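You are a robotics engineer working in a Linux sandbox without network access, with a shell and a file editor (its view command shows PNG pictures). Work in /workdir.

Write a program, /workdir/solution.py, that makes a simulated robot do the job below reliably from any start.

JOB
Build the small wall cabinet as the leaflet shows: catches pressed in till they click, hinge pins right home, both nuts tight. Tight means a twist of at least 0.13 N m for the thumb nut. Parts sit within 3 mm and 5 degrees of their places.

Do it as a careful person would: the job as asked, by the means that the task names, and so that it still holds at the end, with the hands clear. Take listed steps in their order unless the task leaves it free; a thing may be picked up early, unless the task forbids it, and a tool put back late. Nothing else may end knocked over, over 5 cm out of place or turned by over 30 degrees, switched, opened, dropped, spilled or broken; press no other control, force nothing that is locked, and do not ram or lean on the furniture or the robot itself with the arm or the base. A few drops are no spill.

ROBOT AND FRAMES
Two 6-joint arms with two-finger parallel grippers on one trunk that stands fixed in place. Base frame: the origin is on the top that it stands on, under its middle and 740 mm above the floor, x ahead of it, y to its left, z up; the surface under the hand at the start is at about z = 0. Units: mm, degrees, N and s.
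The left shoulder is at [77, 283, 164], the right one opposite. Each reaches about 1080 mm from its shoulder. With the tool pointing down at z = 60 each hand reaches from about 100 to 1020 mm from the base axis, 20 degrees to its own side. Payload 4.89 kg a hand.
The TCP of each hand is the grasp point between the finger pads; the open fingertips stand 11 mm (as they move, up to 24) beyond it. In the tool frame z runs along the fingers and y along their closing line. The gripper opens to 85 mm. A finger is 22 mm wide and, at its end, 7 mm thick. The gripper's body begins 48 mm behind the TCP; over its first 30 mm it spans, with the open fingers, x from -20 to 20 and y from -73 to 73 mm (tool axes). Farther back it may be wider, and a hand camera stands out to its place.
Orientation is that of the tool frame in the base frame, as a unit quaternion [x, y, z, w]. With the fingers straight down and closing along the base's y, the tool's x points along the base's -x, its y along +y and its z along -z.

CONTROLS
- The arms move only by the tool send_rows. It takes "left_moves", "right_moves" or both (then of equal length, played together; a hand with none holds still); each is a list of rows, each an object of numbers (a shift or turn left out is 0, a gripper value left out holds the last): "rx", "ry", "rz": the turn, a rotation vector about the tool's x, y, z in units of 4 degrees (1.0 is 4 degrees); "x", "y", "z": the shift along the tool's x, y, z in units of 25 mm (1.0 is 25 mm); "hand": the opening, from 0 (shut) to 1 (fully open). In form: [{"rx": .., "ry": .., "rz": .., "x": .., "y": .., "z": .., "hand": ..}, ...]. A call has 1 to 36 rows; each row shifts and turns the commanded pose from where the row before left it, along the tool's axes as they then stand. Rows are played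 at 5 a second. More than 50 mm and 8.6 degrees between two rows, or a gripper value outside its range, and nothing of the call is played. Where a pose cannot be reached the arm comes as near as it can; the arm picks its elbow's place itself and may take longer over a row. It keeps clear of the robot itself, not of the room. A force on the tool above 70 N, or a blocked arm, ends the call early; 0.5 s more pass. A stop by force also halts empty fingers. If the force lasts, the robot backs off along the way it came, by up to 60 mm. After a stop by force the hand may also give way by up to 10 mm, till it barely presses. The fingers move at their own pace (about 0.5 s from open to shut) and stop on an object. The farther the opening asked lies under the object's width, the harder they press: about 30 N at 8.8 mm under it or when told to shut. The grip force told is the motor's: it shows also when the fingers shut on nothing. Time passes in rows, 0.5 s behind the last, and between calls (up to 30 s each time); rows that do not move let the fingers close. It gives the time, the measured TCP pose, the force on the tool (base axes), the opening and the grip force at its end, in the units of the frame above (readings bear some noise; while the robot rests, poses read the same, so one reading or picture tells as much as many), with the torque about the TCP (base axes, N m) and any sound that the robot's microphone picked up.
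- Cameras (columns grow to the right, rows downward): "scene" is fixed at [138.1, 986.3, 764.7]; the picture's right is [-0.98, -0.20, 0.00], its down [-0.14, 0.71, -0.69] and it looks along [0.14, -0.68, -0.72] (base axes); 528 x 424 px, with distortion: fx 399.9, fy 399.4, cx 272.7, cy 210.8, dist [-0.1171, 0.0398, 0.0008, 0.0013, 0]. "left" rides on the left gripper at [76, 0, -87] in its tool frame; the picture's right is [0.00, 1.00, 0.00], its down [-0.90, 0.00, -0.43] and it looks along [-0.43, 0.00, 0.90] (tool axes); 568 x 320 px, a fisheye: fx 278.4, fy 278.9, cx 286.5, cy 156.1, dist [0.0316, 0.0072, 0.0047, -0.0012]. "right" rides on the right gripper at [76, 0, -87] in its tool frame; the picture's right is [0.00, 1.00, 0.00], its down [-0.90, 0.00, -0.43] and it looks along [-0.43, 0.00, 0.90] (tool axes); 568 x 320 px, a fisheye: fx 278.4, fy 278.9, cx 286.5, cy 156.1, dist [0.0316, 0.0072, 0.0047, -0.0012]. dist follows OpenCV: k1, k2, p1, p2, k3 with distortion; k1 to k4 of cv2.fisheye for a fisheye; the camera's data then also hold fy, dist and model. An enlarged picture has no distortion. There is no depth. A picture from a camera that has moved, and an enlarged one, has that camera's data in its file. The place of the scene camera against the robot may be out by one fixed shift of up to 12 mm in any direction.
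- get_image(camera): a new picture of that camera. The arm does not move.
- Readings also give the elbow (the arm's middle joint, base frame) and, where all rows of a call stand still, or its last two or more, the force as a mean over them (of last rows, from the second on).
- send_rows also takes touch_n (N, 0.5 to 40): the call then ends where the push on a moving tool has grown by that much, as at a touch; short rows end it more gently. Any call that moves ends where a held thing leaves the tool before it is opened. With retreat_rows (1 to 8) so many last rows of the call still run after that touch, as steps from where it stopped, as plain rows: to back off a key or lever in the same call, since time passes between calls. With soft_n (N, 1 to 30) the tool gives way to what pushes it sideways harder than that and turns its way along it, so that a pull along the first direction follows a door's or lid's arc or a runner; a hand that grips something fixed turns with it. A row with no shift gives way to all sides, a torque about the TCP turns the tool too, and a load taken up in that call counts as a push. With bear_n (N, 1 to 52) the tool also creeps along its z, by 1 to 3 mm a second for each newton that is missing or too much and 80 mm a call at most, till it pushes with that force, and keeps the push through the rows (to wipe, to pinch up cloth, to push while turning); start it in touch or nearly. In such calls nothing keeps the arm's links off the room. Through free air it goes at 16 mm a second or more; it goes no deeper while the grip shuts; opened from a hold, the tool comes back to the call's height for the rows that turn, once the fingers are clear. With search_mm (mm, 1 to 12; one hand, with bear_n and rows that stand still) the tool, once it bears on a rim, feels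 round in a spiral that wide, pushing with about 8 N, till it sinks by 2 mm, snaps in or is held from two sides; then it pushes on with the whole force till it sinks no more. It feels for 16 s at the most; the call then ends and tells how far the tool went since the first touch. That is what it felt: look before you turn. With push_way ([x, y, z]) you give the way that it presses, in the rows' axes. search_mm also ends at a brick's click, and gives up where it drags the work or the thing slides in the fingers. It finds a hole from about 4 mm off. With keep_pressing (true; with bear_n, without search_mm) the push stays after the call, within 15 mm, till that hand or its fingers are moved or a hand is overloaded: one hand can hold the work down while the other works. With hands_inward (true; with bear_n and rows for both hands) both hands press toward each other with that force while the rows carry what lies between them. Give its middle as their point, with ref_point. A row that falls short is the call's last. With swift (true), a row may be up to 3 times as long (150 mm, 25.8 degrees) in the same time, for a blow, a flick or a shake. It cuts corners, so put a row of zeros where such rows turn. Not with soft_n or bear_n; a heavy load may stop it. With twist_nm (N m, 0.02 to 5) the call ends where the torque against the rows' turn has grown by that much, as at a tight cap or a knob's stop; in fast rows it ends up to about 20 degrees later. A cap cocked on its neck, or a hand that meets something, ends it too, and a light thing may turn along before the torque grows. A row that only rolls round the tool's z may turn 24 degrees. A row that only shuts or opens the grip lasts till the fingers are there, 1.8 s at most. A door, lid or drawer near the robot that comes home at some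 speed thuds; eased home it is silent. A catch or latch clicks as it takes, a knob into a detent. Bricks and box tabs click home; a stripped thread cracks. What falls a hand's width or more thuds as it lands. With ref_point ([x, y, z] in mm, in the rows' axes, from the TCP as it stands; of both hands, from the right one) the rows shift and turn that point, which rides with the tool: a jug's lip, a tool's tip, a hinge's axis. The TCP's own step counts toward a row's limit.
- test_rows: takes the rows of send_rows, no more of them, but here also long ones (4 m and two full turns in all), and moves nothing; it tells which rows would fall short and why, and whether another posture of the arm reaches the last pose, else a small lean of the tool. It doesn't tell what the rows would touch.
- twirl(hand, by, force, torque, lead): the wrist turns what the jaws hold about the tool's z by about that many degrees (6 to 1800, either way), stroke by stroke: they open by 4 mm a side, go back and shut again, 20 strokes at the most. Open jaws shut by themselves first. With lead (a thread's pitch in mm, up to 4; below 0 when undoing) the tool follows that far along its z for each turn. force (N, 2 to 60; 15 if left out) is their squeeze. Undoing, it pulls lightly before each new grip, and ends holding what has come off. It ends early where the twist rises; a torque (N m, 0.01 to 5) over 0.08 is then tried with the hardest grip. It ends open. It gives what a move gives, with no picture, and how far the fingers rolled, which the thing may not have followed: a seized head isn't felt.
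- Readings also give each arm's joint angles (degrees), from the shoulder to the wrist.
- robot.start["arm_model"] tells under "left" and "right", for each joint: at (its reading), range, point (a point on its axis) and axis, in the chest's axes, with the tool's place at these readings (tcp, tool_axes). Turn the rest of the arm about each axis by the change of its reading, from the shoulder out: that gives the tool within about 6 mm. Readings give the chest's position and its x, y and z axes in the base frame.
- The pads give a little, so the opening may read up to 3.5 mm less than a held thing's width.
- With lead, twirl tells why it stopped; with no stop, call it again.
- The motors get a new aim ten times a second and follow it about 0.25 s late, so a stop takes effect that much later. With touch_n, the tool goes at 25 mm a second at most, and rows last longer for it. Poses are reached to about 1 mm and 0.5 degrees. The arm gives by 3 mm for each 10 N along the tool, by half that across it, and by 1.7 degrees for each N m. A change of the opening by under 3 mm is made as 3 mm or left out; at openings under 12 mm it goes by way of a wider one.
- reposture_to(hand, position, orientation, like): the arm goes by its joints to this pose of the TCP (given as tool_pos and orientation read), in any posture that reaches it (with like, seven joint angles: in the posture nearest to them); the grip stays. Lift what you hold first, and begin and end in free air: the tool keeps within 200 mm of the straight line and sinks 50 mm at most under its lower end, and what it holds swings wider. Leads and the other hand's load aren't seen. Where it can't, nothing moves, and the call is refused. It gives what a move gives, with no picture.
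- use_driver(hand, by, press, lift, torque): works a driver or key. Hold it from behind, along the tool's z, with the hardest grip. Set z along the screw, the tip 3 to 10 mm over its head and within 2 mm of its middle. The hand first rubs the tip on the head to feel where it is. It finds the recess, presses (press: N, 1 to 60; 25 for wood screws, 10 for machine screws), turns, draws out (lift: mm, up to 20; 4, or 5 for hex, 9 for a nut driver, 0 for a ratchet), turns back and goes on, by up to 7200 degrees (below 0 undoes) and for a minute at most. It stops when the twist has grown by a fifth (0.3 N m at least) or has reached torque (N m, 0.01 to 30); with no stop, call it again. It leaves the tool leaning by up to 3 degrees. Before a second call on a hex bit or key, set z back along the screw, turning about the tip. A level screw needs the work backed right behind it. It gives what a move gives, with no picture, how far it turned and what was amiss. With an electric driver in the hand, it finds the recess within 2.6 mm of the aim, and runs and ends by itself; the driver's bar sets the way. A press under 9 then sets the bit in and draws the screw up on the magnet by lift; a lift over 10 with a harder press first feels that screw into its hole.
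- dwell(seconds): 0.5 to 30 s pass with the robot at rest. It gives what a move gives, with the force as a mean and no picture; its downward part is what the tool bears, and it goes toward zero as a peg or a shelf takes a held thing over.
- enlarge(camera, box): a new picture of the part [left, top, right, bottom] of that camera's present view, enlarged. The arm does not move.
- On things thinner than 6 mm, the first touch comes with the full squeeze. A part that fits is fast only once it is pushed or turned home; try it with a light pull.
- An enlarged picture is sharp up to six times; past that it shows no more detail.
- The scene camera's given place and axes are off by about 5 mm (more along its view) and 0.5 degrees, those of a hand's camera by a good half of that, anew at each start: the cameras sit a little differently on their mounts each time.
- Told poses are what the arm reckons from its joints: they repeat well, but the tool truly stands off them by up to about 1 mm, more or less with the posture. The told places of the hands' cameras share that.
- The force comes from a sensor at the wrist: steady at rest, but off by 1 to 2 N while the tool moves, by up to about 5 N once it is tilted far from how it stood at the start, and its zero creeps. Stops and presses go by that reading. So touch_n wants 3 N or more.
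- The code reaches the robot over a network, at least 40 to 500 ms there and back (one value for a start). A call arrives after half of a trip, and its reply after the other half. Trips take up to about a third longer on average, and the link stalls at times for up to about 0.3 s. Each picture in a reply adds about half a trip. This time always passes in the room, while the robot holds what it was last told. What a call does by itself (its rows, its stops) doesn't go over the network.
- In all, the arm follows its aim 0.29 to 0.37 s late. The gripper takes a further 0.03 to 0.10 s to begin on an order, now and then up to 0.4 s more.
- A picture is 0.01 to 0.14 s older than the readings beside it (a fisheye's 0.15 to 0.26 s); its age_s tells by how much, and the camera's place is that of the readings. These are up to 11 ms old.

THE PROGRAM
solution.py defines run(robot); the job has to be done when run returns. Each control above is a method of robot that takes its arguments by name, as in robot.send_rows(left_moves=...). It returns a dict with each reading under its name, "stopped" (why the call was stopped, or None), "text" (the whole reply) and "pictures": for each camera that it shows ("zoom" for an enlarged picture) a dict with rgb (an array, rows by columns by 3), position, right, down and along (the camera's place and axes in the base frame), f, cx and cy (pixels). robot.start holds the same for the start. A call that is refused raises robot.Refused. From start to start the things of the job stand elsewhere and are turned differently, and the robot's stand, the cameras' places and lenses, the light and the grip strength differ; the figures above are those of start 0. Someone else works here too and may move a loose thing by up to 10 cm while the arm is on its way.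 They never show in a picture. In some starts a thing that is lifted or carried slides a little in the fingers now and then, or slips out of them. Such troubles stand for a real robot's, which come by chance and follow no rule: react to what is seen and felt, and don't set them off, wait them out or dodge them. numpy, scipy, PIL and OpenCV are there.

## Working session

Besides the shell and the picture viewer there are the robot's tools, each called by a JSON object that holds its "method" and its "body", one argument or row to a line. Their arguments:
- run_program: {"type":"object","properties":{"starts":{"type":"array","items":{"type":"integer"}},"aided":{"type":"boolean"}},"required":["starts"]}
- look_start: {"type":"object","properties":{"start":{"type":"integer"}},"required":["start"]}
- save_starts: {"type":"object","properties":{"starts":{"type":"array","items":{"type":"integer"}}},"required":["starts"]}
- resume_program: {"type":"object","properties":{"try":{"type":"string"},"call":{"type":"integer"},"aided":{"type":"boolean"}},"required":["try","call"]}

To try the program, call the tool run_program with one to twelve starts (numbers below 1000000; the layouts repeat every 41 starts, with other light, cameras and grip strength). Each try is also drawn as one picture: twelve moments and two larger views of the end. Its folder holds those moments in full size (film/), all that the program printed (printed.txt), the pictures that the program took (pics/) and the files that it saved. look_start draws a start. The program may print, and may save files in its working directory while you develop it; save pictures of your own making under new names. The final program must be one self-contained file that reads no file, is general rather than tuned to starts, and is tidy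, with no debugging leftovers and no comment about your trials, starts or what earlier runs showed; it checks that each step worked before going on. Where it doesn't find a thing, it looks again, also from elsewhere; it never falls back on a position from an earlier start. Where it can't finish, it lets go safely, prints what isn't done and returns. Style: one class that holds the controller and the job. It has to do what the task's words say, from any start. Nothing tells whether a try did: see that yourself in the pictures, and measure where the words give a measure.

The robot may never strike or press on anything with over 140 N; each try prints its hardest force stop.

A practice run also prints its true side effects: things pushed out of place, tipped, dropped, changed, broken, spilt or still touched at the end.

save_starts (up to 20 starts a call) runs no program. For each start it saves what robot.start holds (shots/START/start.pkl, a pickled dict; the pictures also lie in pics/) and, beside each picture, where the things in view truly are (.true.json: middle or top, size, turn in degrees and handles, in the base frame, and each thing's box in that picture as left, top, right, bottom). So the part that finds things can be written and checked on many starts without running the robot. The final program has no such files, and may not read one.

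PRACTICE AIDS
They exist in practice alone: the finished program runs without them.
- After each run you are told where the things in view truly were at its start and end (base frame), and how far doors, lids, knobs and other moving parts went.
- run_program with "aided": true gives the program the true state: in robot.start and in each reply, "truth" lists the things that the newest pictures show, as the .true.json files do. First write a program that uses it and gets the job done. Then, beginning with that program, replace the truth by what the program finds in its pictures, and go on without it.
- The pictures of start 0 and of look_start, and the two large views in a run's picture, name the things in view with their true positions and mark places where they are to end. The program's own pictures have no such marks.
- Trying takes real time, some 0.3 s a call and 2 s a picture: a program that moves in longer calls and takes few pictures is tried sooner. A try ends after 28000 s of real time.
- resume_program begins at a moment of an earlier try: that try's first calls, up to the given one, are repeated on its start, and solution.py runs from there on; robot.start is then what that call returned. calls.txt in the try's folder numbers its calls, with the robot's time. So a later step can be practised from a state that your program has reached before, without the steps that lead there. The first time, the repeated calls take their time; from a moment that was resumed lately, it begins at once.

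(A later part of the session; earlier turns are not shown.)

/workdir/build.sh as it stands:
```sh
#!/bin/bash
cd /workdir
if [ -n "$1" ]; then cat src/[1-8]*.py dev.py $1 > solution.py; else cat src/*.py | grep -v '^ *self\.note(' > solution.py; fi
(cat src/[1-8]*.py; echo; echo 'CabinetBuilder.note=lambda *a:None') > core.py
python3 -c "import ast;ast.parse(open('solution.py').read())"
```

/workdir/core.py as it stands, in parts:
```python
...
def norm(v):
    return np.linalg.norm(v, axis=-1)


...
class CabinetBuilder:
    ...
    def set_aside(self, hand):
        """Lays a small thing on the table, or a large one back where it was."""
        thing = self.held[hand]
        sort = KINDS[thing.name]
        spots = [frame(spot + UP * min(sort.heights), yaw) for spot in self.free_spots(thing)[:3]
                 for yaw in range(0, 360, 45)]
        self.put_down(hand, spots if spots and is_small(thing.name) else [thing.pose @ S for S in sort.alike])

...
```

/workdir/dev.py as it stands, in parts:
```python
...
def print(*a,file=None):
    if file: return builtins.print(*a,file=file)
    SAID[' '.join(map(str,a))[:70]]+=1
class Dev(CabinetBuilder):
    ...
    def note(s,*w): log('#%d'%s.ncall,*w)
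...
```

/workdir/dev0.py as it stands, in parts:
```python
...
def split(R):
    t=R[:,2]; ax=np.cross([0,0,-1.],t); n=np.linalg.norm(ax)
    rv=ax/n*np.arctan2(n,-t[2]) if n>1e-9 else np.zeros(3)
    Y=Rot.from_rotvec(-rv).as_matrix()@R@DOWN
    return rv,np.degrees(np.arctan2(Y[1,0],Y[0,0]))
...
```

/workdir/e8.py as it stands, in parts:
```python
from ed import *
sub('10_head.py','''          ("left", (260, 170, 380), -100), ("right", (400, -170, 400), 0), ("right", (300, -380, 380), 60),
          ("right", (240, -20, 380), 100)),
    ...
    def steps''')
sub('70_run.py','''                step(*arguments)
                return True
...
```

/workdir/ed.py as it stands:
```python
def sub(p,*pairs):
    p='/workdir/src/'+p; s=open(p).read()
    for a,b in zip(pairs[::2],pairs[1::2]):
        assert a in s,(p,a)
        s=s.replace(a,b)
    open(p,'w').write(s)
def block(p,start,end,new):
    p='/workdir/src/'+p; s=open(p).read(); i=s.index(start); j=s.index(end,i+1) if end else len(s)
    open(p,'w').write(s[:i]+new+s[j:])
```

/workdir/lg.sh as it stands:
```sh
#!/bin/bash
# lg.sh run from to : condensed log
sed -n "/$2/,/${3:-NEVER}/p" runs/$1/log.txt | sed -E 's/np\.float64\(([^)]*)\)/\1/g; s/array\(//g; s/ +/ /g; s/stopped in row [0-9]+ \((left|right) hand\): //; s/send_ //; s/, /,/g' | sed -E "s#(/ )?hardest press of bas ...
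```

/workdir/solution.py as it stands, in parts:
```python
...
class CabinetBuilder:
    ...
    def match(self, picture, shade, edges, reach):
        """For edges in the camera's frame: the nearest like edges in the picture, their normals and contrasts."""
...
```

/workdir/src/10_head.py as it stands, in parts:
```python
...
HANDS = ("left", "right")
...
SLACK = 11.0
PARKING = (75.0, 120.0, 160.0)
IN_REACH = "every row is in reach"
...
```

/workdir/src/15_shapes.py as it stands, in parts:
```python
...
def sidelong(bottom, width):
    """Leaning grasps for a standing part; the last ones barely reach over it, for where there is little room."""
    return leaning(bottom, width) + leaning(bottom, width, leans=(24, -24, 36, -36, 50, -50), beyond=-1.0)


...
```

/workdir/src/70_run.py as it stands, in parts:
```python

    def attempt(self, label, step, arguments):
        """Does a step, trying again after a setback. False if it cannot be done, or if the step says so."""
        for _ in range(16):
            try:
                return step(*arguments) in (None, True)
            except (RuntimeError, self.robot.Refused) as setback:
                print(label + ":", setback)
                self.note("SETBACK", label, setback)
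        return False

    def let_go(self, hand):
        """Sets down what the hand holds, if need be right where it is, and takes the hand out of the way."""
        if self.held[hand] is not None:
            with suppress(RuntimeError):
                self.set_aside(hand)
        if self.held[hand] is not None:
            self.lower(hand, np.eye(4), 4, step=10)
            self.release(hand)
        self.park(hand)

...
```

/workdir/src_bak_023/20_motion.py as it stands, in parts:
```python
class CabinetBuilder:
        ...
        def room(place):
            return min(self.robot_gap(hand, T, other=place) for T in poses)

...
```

View /workdir/view/a.png

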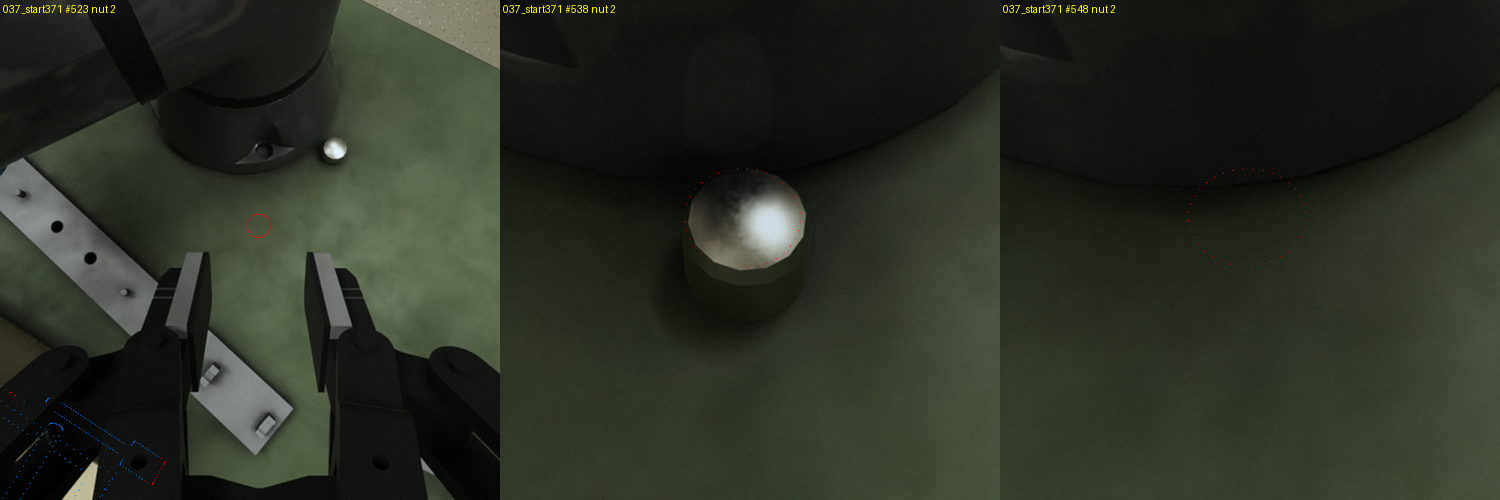

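```bash
cd /workdir && cat > e.py <<'EOF'
from ed import *
sub('15_shapes.py', '''"""Leaning grasps for a standing part; the last ones barely reach over it, for where there is little room."""''',
 '''"""Leaning grasps for a standing part; the last ones reach less far over it, for where there is little room."""''',
 'leans=(24, -24, 36, -36, 50, -50), beyond=-1.0)', 'leans=(24, -24, 36, -36, 50, -50), beyond=3.0)')
block('70_run.py','    def attempt(','    def let_go(','''    def attempt(self, label, step, arguments):
        """Does a step, trying again after a setback and now and then gripping anew. False if it is not done."""
        give_up = self.state["clock"] + PATIENCE
        for count in range(1, 17):
            try:
                for hand in HANDS:
                    if count % 3 == 0 and self.held[hand] is not None:
                        self.set_aside(hand)
                return step(*arguments) in (None, True)
            except (RuntimeError, self.robot.Refused) as setback:
                print(label + ":", setback)
                self.note("SETBACK", label, setback)
            if self.state["clock"] > give_up:
                break
        return False

''')
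sub('10_head.py','''PARKING = (75.0''','''# How many seconds a step is tried for.
PATIENCE = 900.0
PARKING = (75.0''')
EOF
PYTHONPATH=. python3 e.py; ./build.sh; W=170 ./lg.sh 037_start394 "== hinge pin 1" "== spacer 1" | grep -v " test "; for r in runs/037*; do grep -B0 -A0 "  pin " $r/log.txt | awk '{printf "%s ",$3}'; echo $r; done
```

```text
== hinge pin 1 at call 380,761 s,cpu 140
#382 pick pin left 858 lean 0 at [-29. -0. 20.]
#383 pin examine [(1.9,0.7,[218.5,-14.2,24. ]),88.3,0.0)]
#388 grip 11.9 [ 0.6 -0.3 0.7] [-0.12 0.55 0.03]
#393 hinge 0.85 1.0 [-0.94 -0.22] -88.46
#399 hinge 0.82 0.99 [-0.5 0.02] -88.44
#399 pin 42.99 [-42.99 -0.17 -0.05] [ 0.9 0.3 -0.2]
#401 hinge 0.83 1.0 [ 0.27 -0.01] -88.45
#401 pin 29.12 [-29.11 -0.07 0.38] [0.8 1. 0.9]
#403 hinge 0.77 0.94 [0.87 0.28] -88.37
#403 pin 7.64 [-7.63 -0.36 0.25] [ 0.4 0.1 -0.8]
#405 hinge 0.59 0.95 [-2.48 -0.49] -88.7
#405 pin -0.48 [ 0.49 0.35 -0.19] [-0.4 -2.9 -0.2]
== hinge pin 2 at call 408,808 s,cpu 144
#414 pick pin right 857 lean 0 at [-29. -0. 20.]
#415 pin examine [(1.5,0.78,[226.2,308.7,24. ]),-91.6,0.0)]
#421 grip 11.9 [-0.5 -0.7 1. ] [-0.59 0.06 0.03]
#426 hinge 0.85 1.0 [-2.12 0.05] -88.79
#431 hinge 0.8 0.98 [ 0.19 -0.21] -88.78
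#431 pin 43.44 [-43.44 -0.62 0. ] [-0.2 -0.9 -0.2]
#433 hinge 0.76 1.0 [-0.12 0.19] -88.72
#433 pin 29.12 [-29.12 -0.21 0.14] [-0.4 -0.1 0.2]
#435 hinge 0.76 0.9 [0.83 0.04] -88.77
#435 pin 9.24 [-9.24 -0.36 -0.04] [-0.4 -1.2 -0.2]
#437 hinge 0.7 0.81 [ 4.04 -0.06] -88.25
#437 pin 1.49 [-1.48 -0.64 -0.08] [-0.8 2.9 -0.9]
== spacer 1 at call 440,876 s,cpu 148
43.14  29.27  9.4  -3.31  43.06  28.81  8.37  0.59 runs/037_start371
43.31  29.29  8.37  -0.06  44.81  30.93  10.91  1.87 runs/037_start376
43.33  29.2  8.73  1.26  42.91  29.05  8.31  0.73 runs/037_start381
43.09  29.31  9.14  0.95  42.91  28.7  8.7  -0.2 runs/037_start386
43.28  29.38  9.24  1.31  43.48  29.28  9.4  0.34 runs/037_start389
43.08  29.21  9.76  1.45  43.18  28.91  7.65  -3.19 runs/037_start392
43.91  29.2  8.61  0.32  42.73  28.59  8.2  -2.29 runs/037_start393
42.99  29.12  7.64  -0.48  43.44  29.12  9.24  1.49 runs/037_start394
runs/037_start395
43.18  29.17  8.5  0.84  45.13  31.55  11.35  2.01 runs/037_start396
43.68  29.49  10.34  1.3  43.69  29.74  9.44  0.22 runs/037_start397
runs/037_start398
```

```bash
cd /workdir && cat > t24.py <<'EOF'
import numpy as np
D={376:((421,146),(421,145),(288,258),(339,-7)),381:((409,116),(409,117),(295,248),(303,-22)),389:((413,198),(413,198),(269,296),(346,37)),392:((419,67),(419,67),(343,223),(281,-39)),393:((449,-150),(449,-150),(345,-10),(332,-280)),394:((424,99),(424,98),(310,231),(317,-40)),396:((432,192),(432,193),(305,312),(339,44)),397:((419,190),(419,189),(298,64),(320,333)),386:((441,190),(441,191),(329,56),(332,326)),371:((413,346),(413,346),(303,481),(303,212))}
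o=[]
for k,(c,d,a,b) in D.items():
    c,d,a,b=map(np.array,(c,d,a,b))
    if b[0]>a[0]: a,b=b,a
    u=(a-b)/np.linalg.norm(a-b); o.append(((a-c)@u-134.5,-(b-c)@u-134.5,(d-c)@u)); print(k,np.round(o[-1],1))
print(np.mean(o,0))
EOF
python3 t24.py
```

```text
376 [0.2 0.6 1. ]
381 [ 0.3  0.8 -1. ]
389 [0.7 0.5 0. ]
392 [-0.2  0.4  0. ]
393 [0.3 1.  0. ]
394 [1.7 0.4 1. ]
396 [ 0.6  0.5 -1. ]
397 [-0.   0.9 -1. ]
386 [0.3 0.7 1. ]
371 [ 0.5 -0.5  0. ]
[ 0.44642194  0.54228595 -0.00066972]
```

```bash
cd /workdir && ls runs/037_start376 | grep -v "^p[0-9]\|^state"; sed -n '1,6p;300,304p' runs/037_start376/calls.txt | cut -c1-400; ls runs/037_start376/pics | head -5; cat runs/037_start376/pics/$(ls runs/037_start376/pics | grep json | tail -1) | head -30; ./build.sh; grep -c "note" solution.py; awk 'length>120' solution.py; wc -l solution.py
```

```text
calls.txt
film
film.png
log.txt
pics
printed.txt
solution.py
1 1.1 s dwell
2 1.3 s test_rows
3 5.4 s send_rows
4 5.6 s test_rows
5 9.1 s send_rows
6 9.2 s enlarge
300 622.1 s enlarge
301 625.2 s test_rows
302 633.1 s send_rows
303 636.7 s send_rows
304 636.8 s enlarge
000_left.json
000_left.png
000_right.json
000_right.png
000_scene.json
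{"position": [540.8, 41.6, 267.0], "right": [-0.9819, -0.1894, 0.0022], "down": [-0.1703, 0.8877, 0.4276], "along": [-0.083, 0.4194, -0.904], "f": 1669.9, "cx": 271.4, "cy": -11.1, "age_s": 0.194}0
2308 solution.py
```

```bash
cd /workdir && ./build.sh && python3 ksim.py 5 2>&1 | tail -3; python3 - <<'EOF'
import ast,re
src=open('/workdir/solution.py').read(); t=ast.parse(src)
# unused locals and unused top-level names
for f in ast.walk(t):
    if isinstance(f,ast.FunctionDef):
        st={n.id for n in ast.walk(f) if isinstance(n,ast.Name) and isinstance(n.ctx,ast.Store)}|{a.arg for a in f.args.args}
        ld={n.id for n in ast.walk(f) if isinstance(n,ast.Name) and isinstance(n.ctx,ast.Load)}
        u=st-ld-{'_','self','eye'}
        if u and f.name!='kind': print('unused in',f.name,u)
        if len(re.findall(r'\b'+f.name+r'\b',src))<2: print('never called',f.name)
for n in t.body:
    if isinstance(n,ast.Assign):
        for x in ast.walk(n.targets[0]):
            if isinstance(x,ast.Name) and len(re.findall(r'\b'+x.id+r'\b',src))<2: print('unused',x.id)
print([ (i+1) for i,l in enumerate(src.split('\n')) if re.match(r'(def|class|@)',l) and not (src.split('\n')[i-1].startswith(('@','#')) or src.split('\n')[i-1]==src.split('\n')[i-2]=='' or src.split('\n')[i-2].startswith('#'))])
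EOF
tail -45 solution.py
```

```text
5 OK 124s t4/73 r2302 pull-16 lcR lcR50 scR lcR lcR50 scR shL shL diL raL raL raL doL piR18 piR piL piL spR spR baR nuR nuL
never called __init__
[]
        for i, stud in enumerate(STUDS, 1):
            yield f"spacer {i}", self.set_in, ("spacer", frame((*stud, RIM + 22)), STUD_TOP - DOOR_THICK)
        yield "pull bar", self.set_in, ("bar", frame((0, STUDS[0][1], RIM + 36)), STUD_TOP - 32)
        for i, stud in enumerate(STUDS, 1):
            yield f"nut {i}", self.set_nut, (stud,)

    def attempt(self, label, step, arguments):
        """Does a step, trying again after a setback and now and then gripping anew. False if it is not done."""
        give_up = self.state["clock"] + PATIENCE
        for count in range(1, 17):
            try:
                for hand in HANDS:
                    if count % 3 == 0 and self.held[hand] is not None:
                        self.set_aside(hand)
                return step(*arguments) in (None, True)
            except (RuntimeError, self.robot.Refused) as setback:
                print(label + ":", setback)
            if self.state["clock"] > give_up:
                break
        return False

    def let_go(self, hand):
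        """Sets down what the hand holds, if need be right where it is, and takes the hand out of the way."""
        if self.held[hand] is not None:
            with suppress(RuntimeError):
                self.set_aside(hand)
        if self.held[hand] is not None:
            self.lower(hand, np.eye(4), 4, step=10)
            self.release(hand)
        self.park(hand)

    def run(self):
        steps = self.steps()
        for label, step, arguments in steps:
            if not self.attempt(label, step, arguments):
                print("Not done:", ", ".join([label] + [later for later, _, _ in steps]))
                break
        else:
            print("The cabinet is built.")
        for hand in HANDS:
            self.attempt("clearing the " + hand + " hand", self.let_go, (hand,))


def run(robot):
    CabinetBuilder(robot).run()
```

{"method": "run_program", "body": {
  "starts": [436,30,31,32,33,34,35,36,37,38,39,40]
}}

```text
start 436: the program ran to its end; ended at 1687 s after 629 calls; force stops 0; side effects: none; picture: runs/038_start436/film.png
truly, at the start (base frame, mm): small cabinet middle [390.0, 77.0, 46.0], turned -98.0 degrees; slotted shelf middle [415.0, -168.0, 42.0], turned -5.0 degrees; slotted shelf middle [412.0, -203.0, 42.0], turned -5.0 degrees; long divider middle [418.0, -133.0, 35.0], turned -5.0 degrees; guard rail middle [408.0, -238.0, 22.0], turned -95.0 degrees; guard rail middle [405.0, -273.0, 22.0], turned -95.0 degrees; guard rail middle [402.0, -308.0, 22.0], turned -95.0 degrees; small cabinet door middle [403.0, 449.0, 51.0], turned -161.0 degrees; hinge pin middle [215.0, 233.0, 24.0], turned 15.0 degrees; spacer middle [156.0, 324.0, 10.0], turned 73.0 degrees; hinge pin middle [215.0, -89.0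, 24.0], turned 165.0 degrees; spacer middle [198.0, -153.0, 10.0], turned -23.0 degrees; pull bar middle [399.0, -342.0, 22.0], turned -5.0 degrees; magnet catch middle [124.0, 39.0, 7.0], turned -34.0 degrees; thumb nut middle [111.0, 90.0, 9.0], turned -59.0 degrees; magnet catch middle [215.0, 54.0, 12.0], turned -90.0 degrees
truly, at the end (base frame, mm): small cabinet middle [391.0, 78.0, 46.0], turned -98.0 degrees; slotted shelf middle [404.0, 123.0, 42.0], turned -8.0 degrees; slotted shelf middle [391.0, 31.0, 42.0], turned -8.0 degrees; long divider middle [397.0, 77.0, 35.0], turned 82.0 degrees; guard rail middle [412.0, 184.0, 74.0], turned -98.0 degrees; guard rail middle [386.0, -1.0, 74.0], turned -98.0 degrees; small cabinet door middle [392.0, 78.0, 106.0], turned -98.0 degrees; hinge pin middle [301.0, 227.0, 85.0], turned 166.0 degrees; spacer middle [480.0, 18.0, 107.0], turned -31.0 degrees; hinge pin middle [263.0, -41.0, 85.0], turned -2.0 degrees; pull bar middle [487.0, 65.0, 121.0], turned 82.0 degrees; thumb nut middle [494.0, 112.0, 133.0], turned -91.0 degrees; thumb nut middle [481.0, 17.0, 133.0], turned 144.0 degrees; red jam jar middle [340.0, -705.0, 40.0], turned -90.0 degrees; red jam jar middle [432.0, -705.0, 40.0], turned -90.0 degrees; glass lid middle [248.0, -705.0, 7.0], turned -90.0 degrees
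door: the door's knuckles did not go between the cabinet's
The cabinet is built.

start 30: the program ran to its end; ended at 1941 s after 706 calls; force stops 0; side effects: none; picture: runs/038_start30/film.png
truly, at the start (base frame, mm): small cabinet middle [422.0, 181.0, 46.0], turned -85.0 degrees; slotted shelf middle [415.0, -86.0, 42.0], turned 16.0 degrees; slotted shelf middle [425.0, -120.0, 42.0], turned 16.0 degrees; long divider middle [406.0, -53.0, 35.0], turned 16.0 degrees; guard rail middle [435.0, -154.0, 22.0], turned -74.0 degrees; guard rail middle [445.0, -187.0, 22.0], turned -74.0 degrees; guard rail middle [455.0, -221.0, 22.0], turned -74.0 degrees; small cabinet door middle [297.0, 593.0, 51.0], turned 177.0 degrees; hinge pin middle [245.0, 394.0, 24.0], turned 12.0 degrees; spacer middle [113.0, 155.0, 10.0], turned 154.0 degrees; hinge pin middle [229.0, 73.0, 24.0], turned 162.0 degrees; spacer middle [244.0, -55.0, 10.0], turned -13.0 degrees; pull bar middle [465.0, -254.0, 22.0], turned 16.0 degrees; magnet catch middle [163.0, 356.0, 7.0], turned 145.0 degrees; thumb nut middle [140.0, 237.0, 9.0], turned -116.0 degrees; magnet catch middle [172.0, 84.0, 7.0], turned 179.0 degrees
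truly, at the end (base frame, mm): small cabinet middle [422.0, 181.0, 46.0], turned -84.0 degrees; slotted shelf middle [425.0, 227.0, 42.0], turned 6.0 degrees; slotted shelf middle [433.0, 135.0, 42.0], turned 6.0 degrees; long divider middle [429.0, 181.0, 35.0], turned 96.0 degrees; guard rail middle [418.0, 288.0, 74.0], turned -84.0 degrees; guard rail middle [428.0, 194.0, 74.0], turned -84.0 degrees; guard rail middle [436.0, 102.0, 74.0], turned -84.0 degrees; small cabinet door middle [422.0, 181.0, 106.0], turned -84.0 degrees; hinge pin middle [299.0, 304.0, 85.0], turned 107.0 degrees; hinge pin middle [325.0, 35.0, 85.0], turned 89.0 degrees; spacer middle [522.0, 143.0, 107.0], turned -50.0 degrees; pull bar middle [517.0, 190.0, 121.0], turned -85.0 degrees; magnet catch middle [509.0, 264.0, 73.0], turned -129.0 degrees; thumb nut middle [523.0, 143.0, 133.0], turned -70.0 degrees; magnet catch middle [527.0, 77.0, 73.0], turned 145.0 degrees; thumb nut middle [513.0, 238.0, 133.0], turned 149.0 degrees
hinge pin 2: no hand can bring the pin
spacer 1: the spacer was not where it had been seen
pull bar: the bar slipped out of the fingers
pull bar: the grip missed the bar
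nut 1: the nut slipped out of the fingers
The cabinet is built.

start 31: the program ran to its end; ended at 1527 s after 589 calls; force stops 0; side effects: none; picture: runs/038_start31/film.png
truly, at the start (base frame, mm): small cabinet middle [384.0, 123.0, 46.0], turned -89.0 degrees; slotted shelf middle [469.0, -131.0, 42.0], turned -12.0 degrees; slotted shelf middle [462.0, -166.0, 42.0], turned -12.0 degrees; long divider middle [476.0, -97.0, 35.0], turned -12.0 degrees; guard rail middle [455.0, -200.0, 22.0], turned -102.0 degrees; guard rail middle [448.0, -235.0, 22.0], turned -102.0 degrees; guard rail middle [441.0, -269.0, 22.0], turned -102.0 degrees; small cabinet door middle [446.0, 568.0, 51.0], turned 178.0 degrees; hinge pin middle [215.0, 333.0, 24.0], turned 15.0 degrees; spacer middle [342.0, 395.0, 10.0], turned 51.0 degrees; hinge pin middle [215.0, 11.0, 24.0], turned 165.0 degrees; spacer middle [132.0, 169.0, 10.0], turned 16.0 degrees; pull bar middle [434.0, -303.0, 22.0], turned -12.0 degrees; magnet catch middle [215.0, 190.0, 12.0], turned -90.0 degrees; thumb nut middle [128.0, 112.0, 9.0], turned -137.0 degrees; magnet catch middle [84.0, 199.0, 7.0], turned -81.0 degrees
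truly, at the end (base frame, mm): small cabinet middle [385.0, 124.0, 46.0], turned -89.0 degrees; slotted shelf middle [393.0, 78.0, 42.0], turned 1.0 degrees; slotted shelf middle [392.0, 170.0, 42.0], turned 1.0 degrees; long divider middle [392.0, 124.0, 35.0], turned 91.0 degrees; guard rail middle [390.0, 232.0, 74.0], turned -89.0 degrees; guard rail middle [393.0, 45.0, 74.0], turned -89.0 degrees; small cabinet door middle [386.0, 124.0, 106.0], turned -89.0 degrees; hinge pin middle [277.0, -13.0, 85.0], turned -172.0 degrees; spacer middle [483.0, 77.0, 107.0], turned 36.0 degrees; hinge pin middle [274.0, 257.0, 85.0], turned 0.0 degrees; spacer middle [481.0, 174.0, 107.0], turned 2.0 degrees; pull bar middle [482.0, 125.0, 121.0], turned 91.0 degrees; magnet catch middle [482.0, 12.0, 73.0], turned -105.0 degrees; thumb nut middle [483.0, 77.0, 133.0], turned -87.0 degrees; magnet catch middle [479.0, 200.0, 73.0], turned 49.0 degrees; thumb nut middle [482.0, 173.0, 133.0], turned 41.0 degrees
door: the door's knuckles did not go between the cabinet's
The cabinet is built.

start 32: the program ran to its end; ended at 2146 s after 786 calls; force stops 0; side effects: none; picture: runs/038_start32/film.png
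truly, at the start (base frame, mm): small cabinet middle [381.0, 132.0, 46.0], turned 94.0 degrees; slotted shelf middle [414.0, -148.0, 42.0], turned 7.0 degrees; slotted shelf middle [418.0, -183.0, 42.0], turned 7.0 degrees; long divider middle [409.0, -113.0, 35.0], turned 7.0 degrees; guard rail middle [422.0, -218.0, 22.0], turned -83.0 degrees; guard rail middle [427.0, -253.0, 22.0], turned -83.0 degrees; guard rail middle [431.0, -288.0, 22.0], turned -83.0 degrees; small cabinet door middle [357.0, 534.0, 51.0], turned 175.0 degrees; hinge pin middle [151.0, 350.0, 24.0], turned 15.0 degrees; spacer middle [212.0, 329.0, 10.0], turned 6.0 degrees; hinge pin middle [149.0, 29.0, 24.0], turned 164.0 degrees; spacer middle [345.0, 323.0, 10.0], turned 169.0 degrees; pull bar middle [500.0, -363.0, 4.0], turned -141.0 degrees; thumb nut middle [26.0, 189.0, 9.0], turned -70.0 degrees; magnet catch middle [150.0, 171.0, 12.0], turned -90.0 degrees; thumb nut middle [138.0, 117.0, 19.0], turned 133.0 degrees
truly, at the end (base frame, mm): small cabinet middle [379.0, 136.0, 46.0], turned 94.0 degrees; slotted shelf middle [376.0, 90.0, 42.0], turned 4.0 degrees; slotted shelf middle [369.0, 181.0, 42.0], turned 4.0 degrees; long divider middle [372.0, 136.0, 35.0], turned 94.0 degrees; guard rail middle [380.0, 27.0, 74.0], turned -86.0 degrees; guard rail middle [366.0, 213.0, 74.0], turned -86.0 degrees; small cabinet door middle [378.0, 136.0, 106.0], turned 95.0 degrees; hinge pin middle [151.0, 350.0, 24.0], turned 6.0 degrees; spacer middle [212.0, 329.0, 10.0], turned 6.0 degrees; hinge pin middle [499.0, 10.0, 85.0], turned -179.0 degrees; spacer middle [345.0, 323.0, 10.0], turned 169.0 degrees; pull bar middle [500.0, -363.0, 4.0], turned -141.0 degrees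; thumb nut middle [26.0, 189.0, 9.0], turned -70.0 degrees; magnet catch middle [276.0, 241.0, 73.0], turned 79.0 degrees; thumb nut middle [138.0, 117.0, 19.0], turned 133.0 degrees; red jam jar middle [290.0, -605.0, 40.0], turned -90.0 degrees
hinge pin 2: no hand can bring the pin
hinge pin 2: no hand can bring the pin
hinge pin 2: no hand can bring the pin
hinge pin 2: no hand can bring the pin
Not done: hinge pin 2, spacer 1, spacer 2, pull bar, nut 1, nut 2

start 33: the program ran to its end; ended at 1435 s after 539 calls; force stops 0; side effects: none; picture: runs/038_start33/film.png
truly, at the start (base frame, mm): small cabinet middle [380.0, 91.0, 46.0], turned -98.0 degrees; slotted shelf middle [297.0, -147.0, 42.0], turned 2.0 degrees; slotted shelf middle [298.0, -182.0, 42.0], turned 2.0 degrees; long divider middle [296.0, -112.0, 35.0], turned 2.0 degrees; guard rail middle [299.0, -217.0, 22.0], turned -88.0 degrees; guard rail middle [300.0, -252.0, 22.0], turned -88.0 degrees; guard rail middle [301.0, -287.0, 22.0], turned -88.0 degrees; small cabinet door middle [407.0, 516.0, 51.0], turned -177.0 degrees; hinge pin middle [165.0, 283.0, 24.0], turned 15.0 degrees; spacer middle [248.0, 312.0, 10.0], turned -131.0 degrees; hinge pin middle [165.0, -39.0, 24.0], turned 165.0 degrees; spacer middle [169.0, 227.0, 20.0], turned 171.0 degrees; pull bar middle [269.0, -379.0, 4.0], turned 1.0 degrees; magnet catch middle [165.0, 140.0, 12.0], turned -90.0 degrees; thumb nut middle [288.0, 287.0, 9.0], turned -12.0 degrees; magnet catch middle [216.0, 112.0, 7.0], turned -81.0 degrees
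truly, at the end (base frame, mm): small cabinet middle [379.0, 90.0, 46.0], turned -97.0 degrees; slotted shelf middle [392.0, 134.0, 42.0], turned -7.0 degrees; slotted shelf middle [380.0, 43.0, 42.0], turned -7.0 degrees; long divider middle [386.0, 89.0, 35.0], turned 83.0 degrees; guard rail middle [387.0, 101.0, 74.0], turned -97.0 degrees; guard rail middle [400.0, 196.0, 74.0], turned -97.0 degrees; guard rail middle [376.0, 10.0, 74.0], turned -98.0 degrees; small cabinet door middle [379.0, 88.0, 106.0], turned -98.0 degrees; hinge pin middle [253.0, -30.0, 85.0], turned -59.0 degrees; spacer middle [481.0, 123.0, 107.0], turned 148.0 degrees; hinge pin middle [288.0, 237.0, 85.0], turned -12.0 degrees; spacer middle [468.0, 28.0, 107.0], turned 149.0 degrees; pull bar middle [475.0, 75.0, 121.0], turned 82.0 degrees; magnet catch middle [459.0, -35.0, 73.0], turned -112.0 degrees; thumb nut middle [469.0, 28.0, 134.0], turned 40.0 degrees; magnet catch middle [483.0, 152.0, 73.0], turned -50.0 degrees
The cabinet is built.

start 34: the program ran to its end; ended at 974 s after 466 calls; force stops 0; side effects: none; picture: runs/038_start34/film.png
truly, at the start (base frame, mm): small cabinet middle [429.0, 229.0, 46.0], turned -96.0 degrees; slotted shelf middle [365.0, -5.0, 42.0], turned 0.0 degrees; slotted shelf middle [365.0, -40.0, 42.0], turned 0.0 degrees; long divider middle [365.0, 30.0, 35.0], turned 0.0 degrees; guard rail middle [365.0, -75.0, 22.0], turned -90.0 degrees; guard rail middle [365.0, -110.0, 22.0], turned -90.0 degrees; guard rail middle [365.0, -145.0, 22.0], turned -90.0 degrees; small cabinet door middle [259.0, 647.0, 51.0], turned 179.0 degrees; hinge pin middle [211.0, 421.0, 24.0], turned 12.0 degrees; spacer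 middle [252.0, 379.0, 10.0], turned 49.0 degrees; hinge pin middle [192.0, 101.0, 24.0], turned 161.0 degrees; spacer middle [257.0, 139.0, 10.0], turned -127.0 degrees; pull bar middle [318.0, -228.0, 4.0], turned -22.0 degrees; magnet catch middle [73.0, 275.0, 7.0], turned 29.0 degrees; thumb nut middle [348.0, 447.0, 9.0], turned -49.0 degrees; magnet catch middle [125.0, 252.0, 7.0], turned 101.0 degrees
truly, at the end (base frame, mm): small cabinet middle [429.0, 229.0, 46.0], turned -96.0 degrees; slotted shelf middle [440.0, 274.0, 42.0], turned -6.0 degrees; slotted shelf middle [431.0, 183.0, 42.0], turned -6.0 degrees; long divider middle [436.0, 229.0, 35.0], turned 84.0 degrees; guard rail middle [427.0, 149.0, 74.0], turned -96.0 degrees; guard rail middle [437.0, 241.0, 74.0], turned -96.0 degrees; guard rail middle [447.0, 335.0, 74.0], turned -96.0 degrees; small cabinet door middle [259.0, 647.0, 51.0], turned 179.0 degrees; hinge pin middle [211.0, 421.0, 24.0], turned 12.0 degrees; spacer middle [252.0, 379.0, 10.0], turned 49.0 degrees; hinge pin middle [192.0, 101.0, 24.0], turned 161.0 degrees; spacer middle [257.0, 139.0, 10.0], turned -127.0 degrees; magnet catch middle [512.0, 107.0, 73.0], turned 177.0 degrees; thumb nut middle [348.0, 447.0, 9.0], turned -49.0 degrees; magnet catch middle [531.0, 294.0, 73.0], turned 174.0 degrees; thumb nut middle [88.0, 232.0, 9.0], turned -161.0 degrees
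door: the grip missed the door
door: the grip missed the door
door: the grip missed the door
door: the grip missed the door
door: the grip missed the door
door: the grip missed the door
door: the grip missed the door
door: the grip missed the door
door: the grip missed the door
door: the grip missed the door
door: the grip missed the door
door: the grip missed the door
door: the grip missed the door
door: the grip missed the door
door: the grip missed the door
door: the grip missed the door
Not done: door, hinge pin 1, hinge pin 2, spacer 1, spacer 2, pull bar, nut 1, nut 2

start 35: the program ran to its end; ended at 1494 s after 595 calls; force stops 0; side effects: none; picture: runs/038_start35/film.png
truly, at the start (base frame, mm): small cabinet middle [439.0, 143.0, 46.0], turned -89.0 degrees; slotted shelf middle [406.0, -99.0, 42.0], turned -2.0 degrees; slotted shelf middle [405.0, -134.0, 42.0], turned -2.0 degrees; long divider middle [408.0, -64.0, 35.0], turned -2.0 degrees; guard rail middle [404.0, -170.0, 22.0], turned -92.0 degrees; guard rail middle [402.0, -205.0, 22.0], turned -92.0 degrees; guard rail middle [401.0, -240.0, 22.0], turned -92.0 degrees; small cabinet door middle [410.0, 569.0, 51.0], turned -158.0 degrees; hinge pin middle [243.0, 336.0, 24.0], turned 19.0 degrees; spacer middle [191.0, 35.0, 10.0], turned 110.0 degrees; hinge pin middle [265.0, 16.0, 24.0], turned 169.0 degrees; spacer middle [260.0, -215.0, 10.0], turned 153.0 degrees; pull bar middle [314.0, -353.0, 4.0], turned 172.0 degrees; magnet catch middle [126.0, 91.0, 7.0], turned -110.0 degrees; thumb nut middle [153.0, 293.0, 9.0], turned -53.0 degrees; magnet catch middle [112.0, 148.0, 7.0], turned 106.0 degrees
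truly, at the end (base frame, mm): small cabinet middle [439.0, 145.0, 46.0], turned -89.0 degrees; slotted shelf middle [446.0, 99.0, 42.0], turned 1.0 degrees; slotted shelf middle [444.0, 191.0, 42.0], turned 1.0 degrees; long divider middle [445.0, 145.0, 35.0], turned 91.0 degrees; guard rail middle [446.0, 66.0, 74.0], turned -89.0 degrees; guard rail middle [443.0, 253.0, 74.0], turned -89.0 degrees; guard rail middle [445.0, 158.0, 74.0], turned -89.0 degrees; small cabinet door middle [439.0, 144.0, 106.0], turned -89.0 degrees; hinge pin middle [326.0, 278.0, 85.0], turned 176.0 degrees; spacer middle [535.0, 193.0, 107.0], turned -158.0 degrees; hinge pin middle [331.0, 8.0, 85.0], turned 25.0 degrees; spacer middle [536.0, 98.0, 107.0], turned -86.0 degrees; pull bar middle [536.0, 145.0, 121.0], turned 91.0 degrees; thumb nut middle [536.0, 98.0, 133.0], turned -92.0 degrees; thumb nut middle [535.0, 194.0, 133.0], turned 30.0 degrees; glass lid middle [248.0, -975.0, 7.0], turned -90.0 degrees
catch 2: the lying catch was not where it had been seen
catch 2: the lying catch was not where it had been seen
shelf 2: the shelf slipped out of the fingers
The cabinet is built.

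start 36: the program ran to its end; ended at 2086 s after 677 calls; force stops 0; side effects: none; picture: runs/038_start36/film.png
truly, at the start (base frame, mm): small cabinet middle [424.0, 200.0, 46.0], turned 95.0 degrees; slotted shelf middle [343.0, -120.0, 42.0], turned -1.0 degrees; slotted shelf middle [343.0, -155.0, 42.0], turned -1.0 degrees; long divider middle [344.0, -85.0, 35.0], turned -1.0 degrees; guard rail middle [342.0, -190.0, 22.0], turned -91.0 degrees; guard rail middle [341.0, -225.0, 22.0], turned -91.0 degrees; guard rail middle [341.0, -260.0, 22.0], turned -91.0 degrees; small cabinet door middle [461.0, 549.0, 51.0], turned -178.0 degrees; hinge pin middle [215.0, 333.0, 24.0], turned 15.0 degrees; spacer middle [122.0, 63.0, 10.0], turned -30.0 degrees; hinge pin middle [215.0, 12.0, 24.0], turned 165.0 degrees; spacer middle [162.0, -21.0, 10.0], turned -30.0 degrees; pull bar middle [283.0, -338.0, 4.0], turned -12.0 degrees; magnet catch middle [268.0, 198.0, 7.0], turned 107.0 degrees; thumb nut middle [121.0, 222.0, 9.0], turned 144.0 degrees; magnet catch middle [164.0, 213.0, 7.0], turned 169.0 degrees
truly, at the end (base frame, mm): small cabinet middle [421.0, 199.0, 46.0], turned 97.0 degrees; slotted shelf middle [419.0, 152.0, 42.0], turned 7.0 degrees; slotted shelf middle [409.0, 243.0, 42.0], turned 7.0 degrees; long divider middle [414.0, 198.0, 35.0], turned 97.0 degrees; guard rail middle [426.0, 90.0, 74.0], turned -83.0 degrees; guard rail middle [405.0, 276.0, 74.0], turned -83.0 degrees; guard rail middle [415.0, 185.0, 74.0], turned -83.0 degrees; small cabinet door middle [420.0, 198.0, 106.0], turned 97.0 degrees; hinge pin middle [514.0, 345.0, 85.0], turned -176.0 degrees; spacer middle [319.0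, 234.0, 107.0], turned 72.0 degrees; hinge pin middle [545.0, 77.0, 85.0], turned -179.0 degrees; spacer middle [329.0, 138.0, 107.0], turned 71.0 degrees; pull bar middle [325.0, 186.0, 121.0], turned -83.0 degrees; magnet catch middle [314.0, 300.0, 73.0], turned -9.0 degrees; thumb nut middle [318.0, 234.0, 133.0], turned -151.0 degrees; magnet catch middle [335.0, 113.0, 73.0], turned -9.0 degrees
door: the door's knuckles did not go between the cabinet's
door: the door's knuckles did not go between the cabinet's
The cabinet is built.

start 37: the program ran to its end; ended at 1658 s after 541 calls; force stops 0; side effects: none; picture: runs/038_start37/film.png
truly, at the start (base frame, mm): small cabinet middle [397.0, 164.0, 46.0], turned -86.0 degrees; slotted shelf middle [403.0, -124.0, 42.0], turned 12.0 degrees; slotted shelf middle [410.0, -159.0, 42.0], turned 12.0 degrees; long divider middle [396.0, -90.0, 35.0], turned 12.0 degrees; guard rail middle [417.0, -193.0, 22.0], turned -78.0 degrees; guard rail middle [424.0, -228.0, 22.0], turned -78.0 degrees; guard rail middle [431.0, -262.0, 22.0], turned -78.0 degrees; small cabinet door middle [331.0, 545.0, 51.0], turned 173.0 degrees; hinge pin middle [215.0, 333.0, 24.0], turned 14.0 degrees; spacer middle [372.0, 363.0, 10.0], turned -168.0 degrees; hinge pin middle [215.0, 11.0, 24.0], turned 166.0 degrees; spacer middle [225.0, 228.0, 20.0], turned -58.0 degrees; pull bar middle [360.0, -346.0, 4.0], turned 1.0 degrees; magnet catch middle [107.0, 209.0, 7.0], turned 95.0 degrees; thumb nut middle [118.0, 268.0, 9.0], turned 46.0 degrees; magnet catch middle [148.0, 187.0, 7.0], turned 82.0 degrees
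truly, at the end (base frame, mm): small cabinet middle [400.0, 163.0, 46.0], turned -86.0 degrees; slotted shelf middle [403.0, 209.0, 42.0], turned 4.0 degrees; slotted shelf middle [410.0, 117.0, 42.0], turned 4.0 degrees; long divider middle [406.0, 163.0, 35.0], turned 94.0 degrees; guard rail middle [398.0, 271.0, 74.0], turned -86.0 degrees; guard rail middle [406.0, 176.0, 74.0], turned -86.0 degrees; guard rail middle [412.0, 84.0, 74.0], turned -86.0 degrees; small cabinet door middle [400.0, 162.0, 106.0], turned -86.0 degrees; hinge pin middle [280.0, 289.0, 85.0], turned 18.0 degrees; spacer middle [493.0, 216.0, 107.0], turned 120.0 degrees; hinge pin middle [300.0, 20.0, 85.0], turned 162.0 degrees; spacer middle [499.0, 121.0, 107.0], turned -65.0 degrees; pull bar middle [495.0, 169.0, 121.0], turned -86.0 degrees; magnet catch middle [503.0, 57.0, 73.0], turned -175.0 degrees; thumb nut middle [500.0, 121.0, 133.0], turned 27.0 degrees; magnet catch middle [489.0, 244.0, 73.0], turned -177.0 degrees
The cabinet is built.

start 38: the program ran to its end; ended at 867 s after 458 calls; force stops 0; side effects: none; picture: runs/038_start38/film.png
truly, at the start (base frame, mm): small cabinet middle [417.0, 264.0, 46.0], turned -89.0 degrees; slotted shelf middle [385.0, -28.0, 42.0], turned 7.0 degrees; slotted shelf middle [389.0, -63.0, 42.0], turned 7.0 degrees; long divider middle [381.0, 7.0, 35.0], turned 7.0 degrees; guard rail middle [393.0, -98.0, 22.0], turned -83.0 degrees; guard rail middle [397.0, -133.0, 22.0], turned -83.0 degrees; guard rail middle [401.0, -167.0, 22.0], turned -83.0 degrees; small cabinet door middle [310.0, 654.0, 51.0], turned -167.0 degrees; hinge pin middle [241.0, 417.0, 24.0], turned 16.0 degrees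; spacer middle [189.0, 215.0, 10.0], turned 74.0 degrees; hinge pin middle [246.0, 96.0, 24.0], turned 166.0 degrees; spacer middle [332.0, 456.0, 10.0], turned -24.0 degrees; pull bar middle [172.0, -35.0, 4.0], turned -86.0 degrees; magnet catch middle [243.0, 274.0, 12.0], turned -89.0 degrees; thumb nut middle [190.0, 383.0, 9.0], turned -163.0 degrees; magnet catch middle [244.0, 238.0, 12.0], turned -89.0 degrees
truly, at the end (base frame, mm): small cabinet middle [416.0, 264.0, 46.0], turned -89.0 degrees; slotted shelf middle [422.0, 310.0, 42.0], turned 1.0 degrees; slotted shelf middle [424.0, 218.0, 42.0], turned 1.0 degrees; long divider middle [423.0, 265.0, 35.0], turned 91.0 degrees; guard rail middle [421.0, 372.0, 74.0], turned -89.0 degrees; guard rail middle [422.0, 277.0, 74.0], turned -89.0 degrees; guard rail middle [424.0, 185.0, 74.0], turned -89.0 degrees; small cabinet door middle [310.0, 654.0, 51.0], turned -167.0 degrees; hinge pin middle [241.0, 417.0, 24.0], turned 16.0 degrees; spacer middle [189.0, 215.0, 10.0], turned 74.0 degrees; hinge pin middle [246.0, 96.0, 24.0], turned 166.0 degrees; spacer middle [332.0, 456.0, 10.0], turned -24.0 degrees; pull bar middle [172.0, -35.0, 4.0], turned -86.0 degrees; magnet catch middle [510.0, 340.0, 73.0], turned -103.0 degrees; thumb nut middle [190.0, 383.0, 9.0], turned -163.0 degrees; magnet catch middle [512.0, 152.0, 73.0], turned -103.0 degrees
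door: the grip missed the door
door: the grip missed the door
door: the grip missed the door
door: the grip missed the door
door: the grip missed the door
door: the grip missed the door
door: the grip missed the door
door: the grip missed the door
door: the grip missed the door
door: the grip missed the door
door: the grip missed the door
door: the grip missed the door
door: the grip missed the door
door: the grip missed the door
door: the grip missed the door
door: the grip missed the door
Not done: door, hinge pin 1, hinge pin 2, spacer 1, spacer 2, pull bar, nut 1, nut 2

start 39: the program ran to its end; ended at 960 s after 474 calls; force stops 0; side effects: none; picture: runs/038_start39/film.png
truly, at the start (base frame, mm): small cabinet middle [433.0, 274.0, 46.0], turned -88.0 degrees; slotted shelf middle [297.0, 0.0, 42.0], turned 1.0 degrees; slotted shelf middle [297.0, -35.0, 42.0], turned 1.0 degrees; long divider middle [296.0, 35.0, 35.0], turned 1.0 degrees; guard rail middle [298.0, -70.0, 22.0], turned -89.0 degrees; guard rail middle [299.0, -105.0, 22.0], turned -89.0 degrees; guard rail middle [299.0, -140.0, 22.0], turned -89.0 degrees; small cabinet door middle [330.0, 643.0, 51.0], turned -171.0 degrees; hinge pin middle [219.0, 430.0, 24.0], turned 21.0 degrees; spacer middle [149.0, 140.0, 10.0], turned -150.0 degrees; hinge pin middle [248.0, 110.0, 24.0], turned 170.0 degrees; spacer middle [525.0, 83.0, 10.0], turned 110.0 degrees; pull bar middle [287.0, -218.0, 4.0], turned 6.0 degrees; magnet catch middle [232.0, 288.0, 12.0], turned -85.0 degrees; thumb nut middle [167.0, 347.0, 9.0], turned 59.0 degrees; magnet catch middle [138.0, 236.0, 7.0], turned 25.0 degrees
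truly, at the end (base frame, mm): small cabinet middle [433.0, 274.0, 46.0], turned -88.0 degrees; slotted shelf middle [439.0, 321.0, 42.0], turned 2.0 degrees; slotted shelf middle [442.0, 229.0, 42.0], turned 2.0 degrees; long divider middle [440.0, 275.0, 35.0], turned 92.0 degrees; guard rail middle [436.0, 382.0, 74.0], turned -88.0 degrees; guard rail middle [440.0, 287.0, 74.0], turned -88.0 degrees; guard rail middle [442.0, 196.0, 74.0], turned -88.0 degrees; small cabinet door middle [330.0, 643.0, 51.0], turned -171.0 degrees; hinge pin middle [248.0, 110.0, 24.0], turned 171.0 degrees; spacer middle [525.0, 83.0, 10.0], turned 110.0 degrees; pull bar middle [287.0, -218.0, 4.0], turned 6.0 degrees; thumb nut middle [167.0, 347.0, 9.0], turned 59.0 degrees; thumb nut middle [76.0, 280.0, 9.0], turned 72.0 degrees; glass lid middle [248.0, -875.0, 7.0], turned -90.0 degrees; red jam jar middle [340.0, -505.0, 40.0], turned -90.0 degrees; leaflet middle [654.0, -690.0, 133.0], turned -90.0 degrees
door: the grip missed the door
door: the grip missed the door
door: the grip missed the door
door: the grip missed the door
door: the grip missed the door
door: the grip missed the door
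door: the grip missed the door
door: the grip missed the door
door: the grip missed the door
door: the grip missed the door
door: the grip missed the door
door: the grip missed the door
door: the grip missed the door
door: the grip missed the door
door: the grip missed the door
door: the grip missed the door
Not done: door, hinge pin 1, hinge pin 2, spacer 1, spacer 2, pull bar, nut 1, nut 2

start 40: the program ran to its end; ended at 1451 s after 542 calls; force stops 0; side effects: none; picture: runs/038_start40/film.png
truly, at the start (base frame, mm): small cabinet middle [358.0, 82.0, 46.0], turned -86.0 degrees; slotted shelf middle [364.0, -172.0, 42.0], turned 17.0 degrees; slotted shelf middle [374.0, -206.0, 42.0], turned 17.0 degrees; long divider middle [354.0, -139.0, 35.0], turned 17.0 degrees; guard rail middle [384.0, -240.0, 22.0], turned -73.0 degrees; guard rail middle [394.0, -273.0, 22.0], turned -73.0 degrees; guard rail middle [404.0, -307.0, 22.0], turned -73.0 degrees; small cabinet door middle [351.0, 473.0, 51.0], turned -177.0 degrees; hinge pin middle [155.0, 298.0, 24.0], turned 13.0 degrees; hinge pin middle [144.0, -22.0, 24.0], turned 163.0 degrees; pull bar middle [482.0, -353.0, 8.0], turned 4.0 degrees; magnet catch middle [90.0, 95.0, 7.0], turned -73.0 degrees; thumb nut middle [245.0, 303.0, 9.0], turned -74.0 degrees; magnet catch middle [149.0, 120.0, 12.0], turned -92.0 degrees; leaflet middle [626.0, 105.0, 133.0], turned -87.0 degrees; parts rack middle [384.0, -240.0, 11.0], turned -73.0 degrees
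truly, at the end (base frame, mm): small cabinet middle [359.0, 83.0, 46.0], turned -86.0 degrees; slotted shelf middle [363.0, 129.0, 42.0], turned 4.0 degrees; slotted shelf middle [369.0, 38.0, 42.0], turned 4.0 degrees; long divider middle [366.0, 83.0, 35.0], turned 94.0 degrees; guard rail middle [371.0, 5.0, 74.0], turned -86.0 degrees; guard rail middle [365.0, 97.0, 74.0], turned -86.0 degrees; guard rail middle [358.0, 191.0, 74.0], turned -86.0 degrees; small cabinet door middle [360.0, 84.0, 106.0], turned -86.0 degrees; hinge pin middle [240.0, 210.0, 85.0], turned 130.0 degrees; hinge pin middle [259.0, -59.0, 85.0], turned 11.0 degrees; pull bar middle [456.0, 91.0, 121.0], turned 94.0 degrees; thumb nut middle [453.0, 139.0, 133.0], turned -28.0 degrees; magnet catch middle [462.0, -23.0, 73.0], turned -88.0 degrees; thumb nut middle [459.0, 43.0, 133.0], turned 50.0 degrees; red jam jar middle [290.0, -655.0, 40.0], turned -90.0 degrees; red jam jar middle [382.0, -655.0, 40.0], turned -90.0 degrees
The cabinet is built.
```

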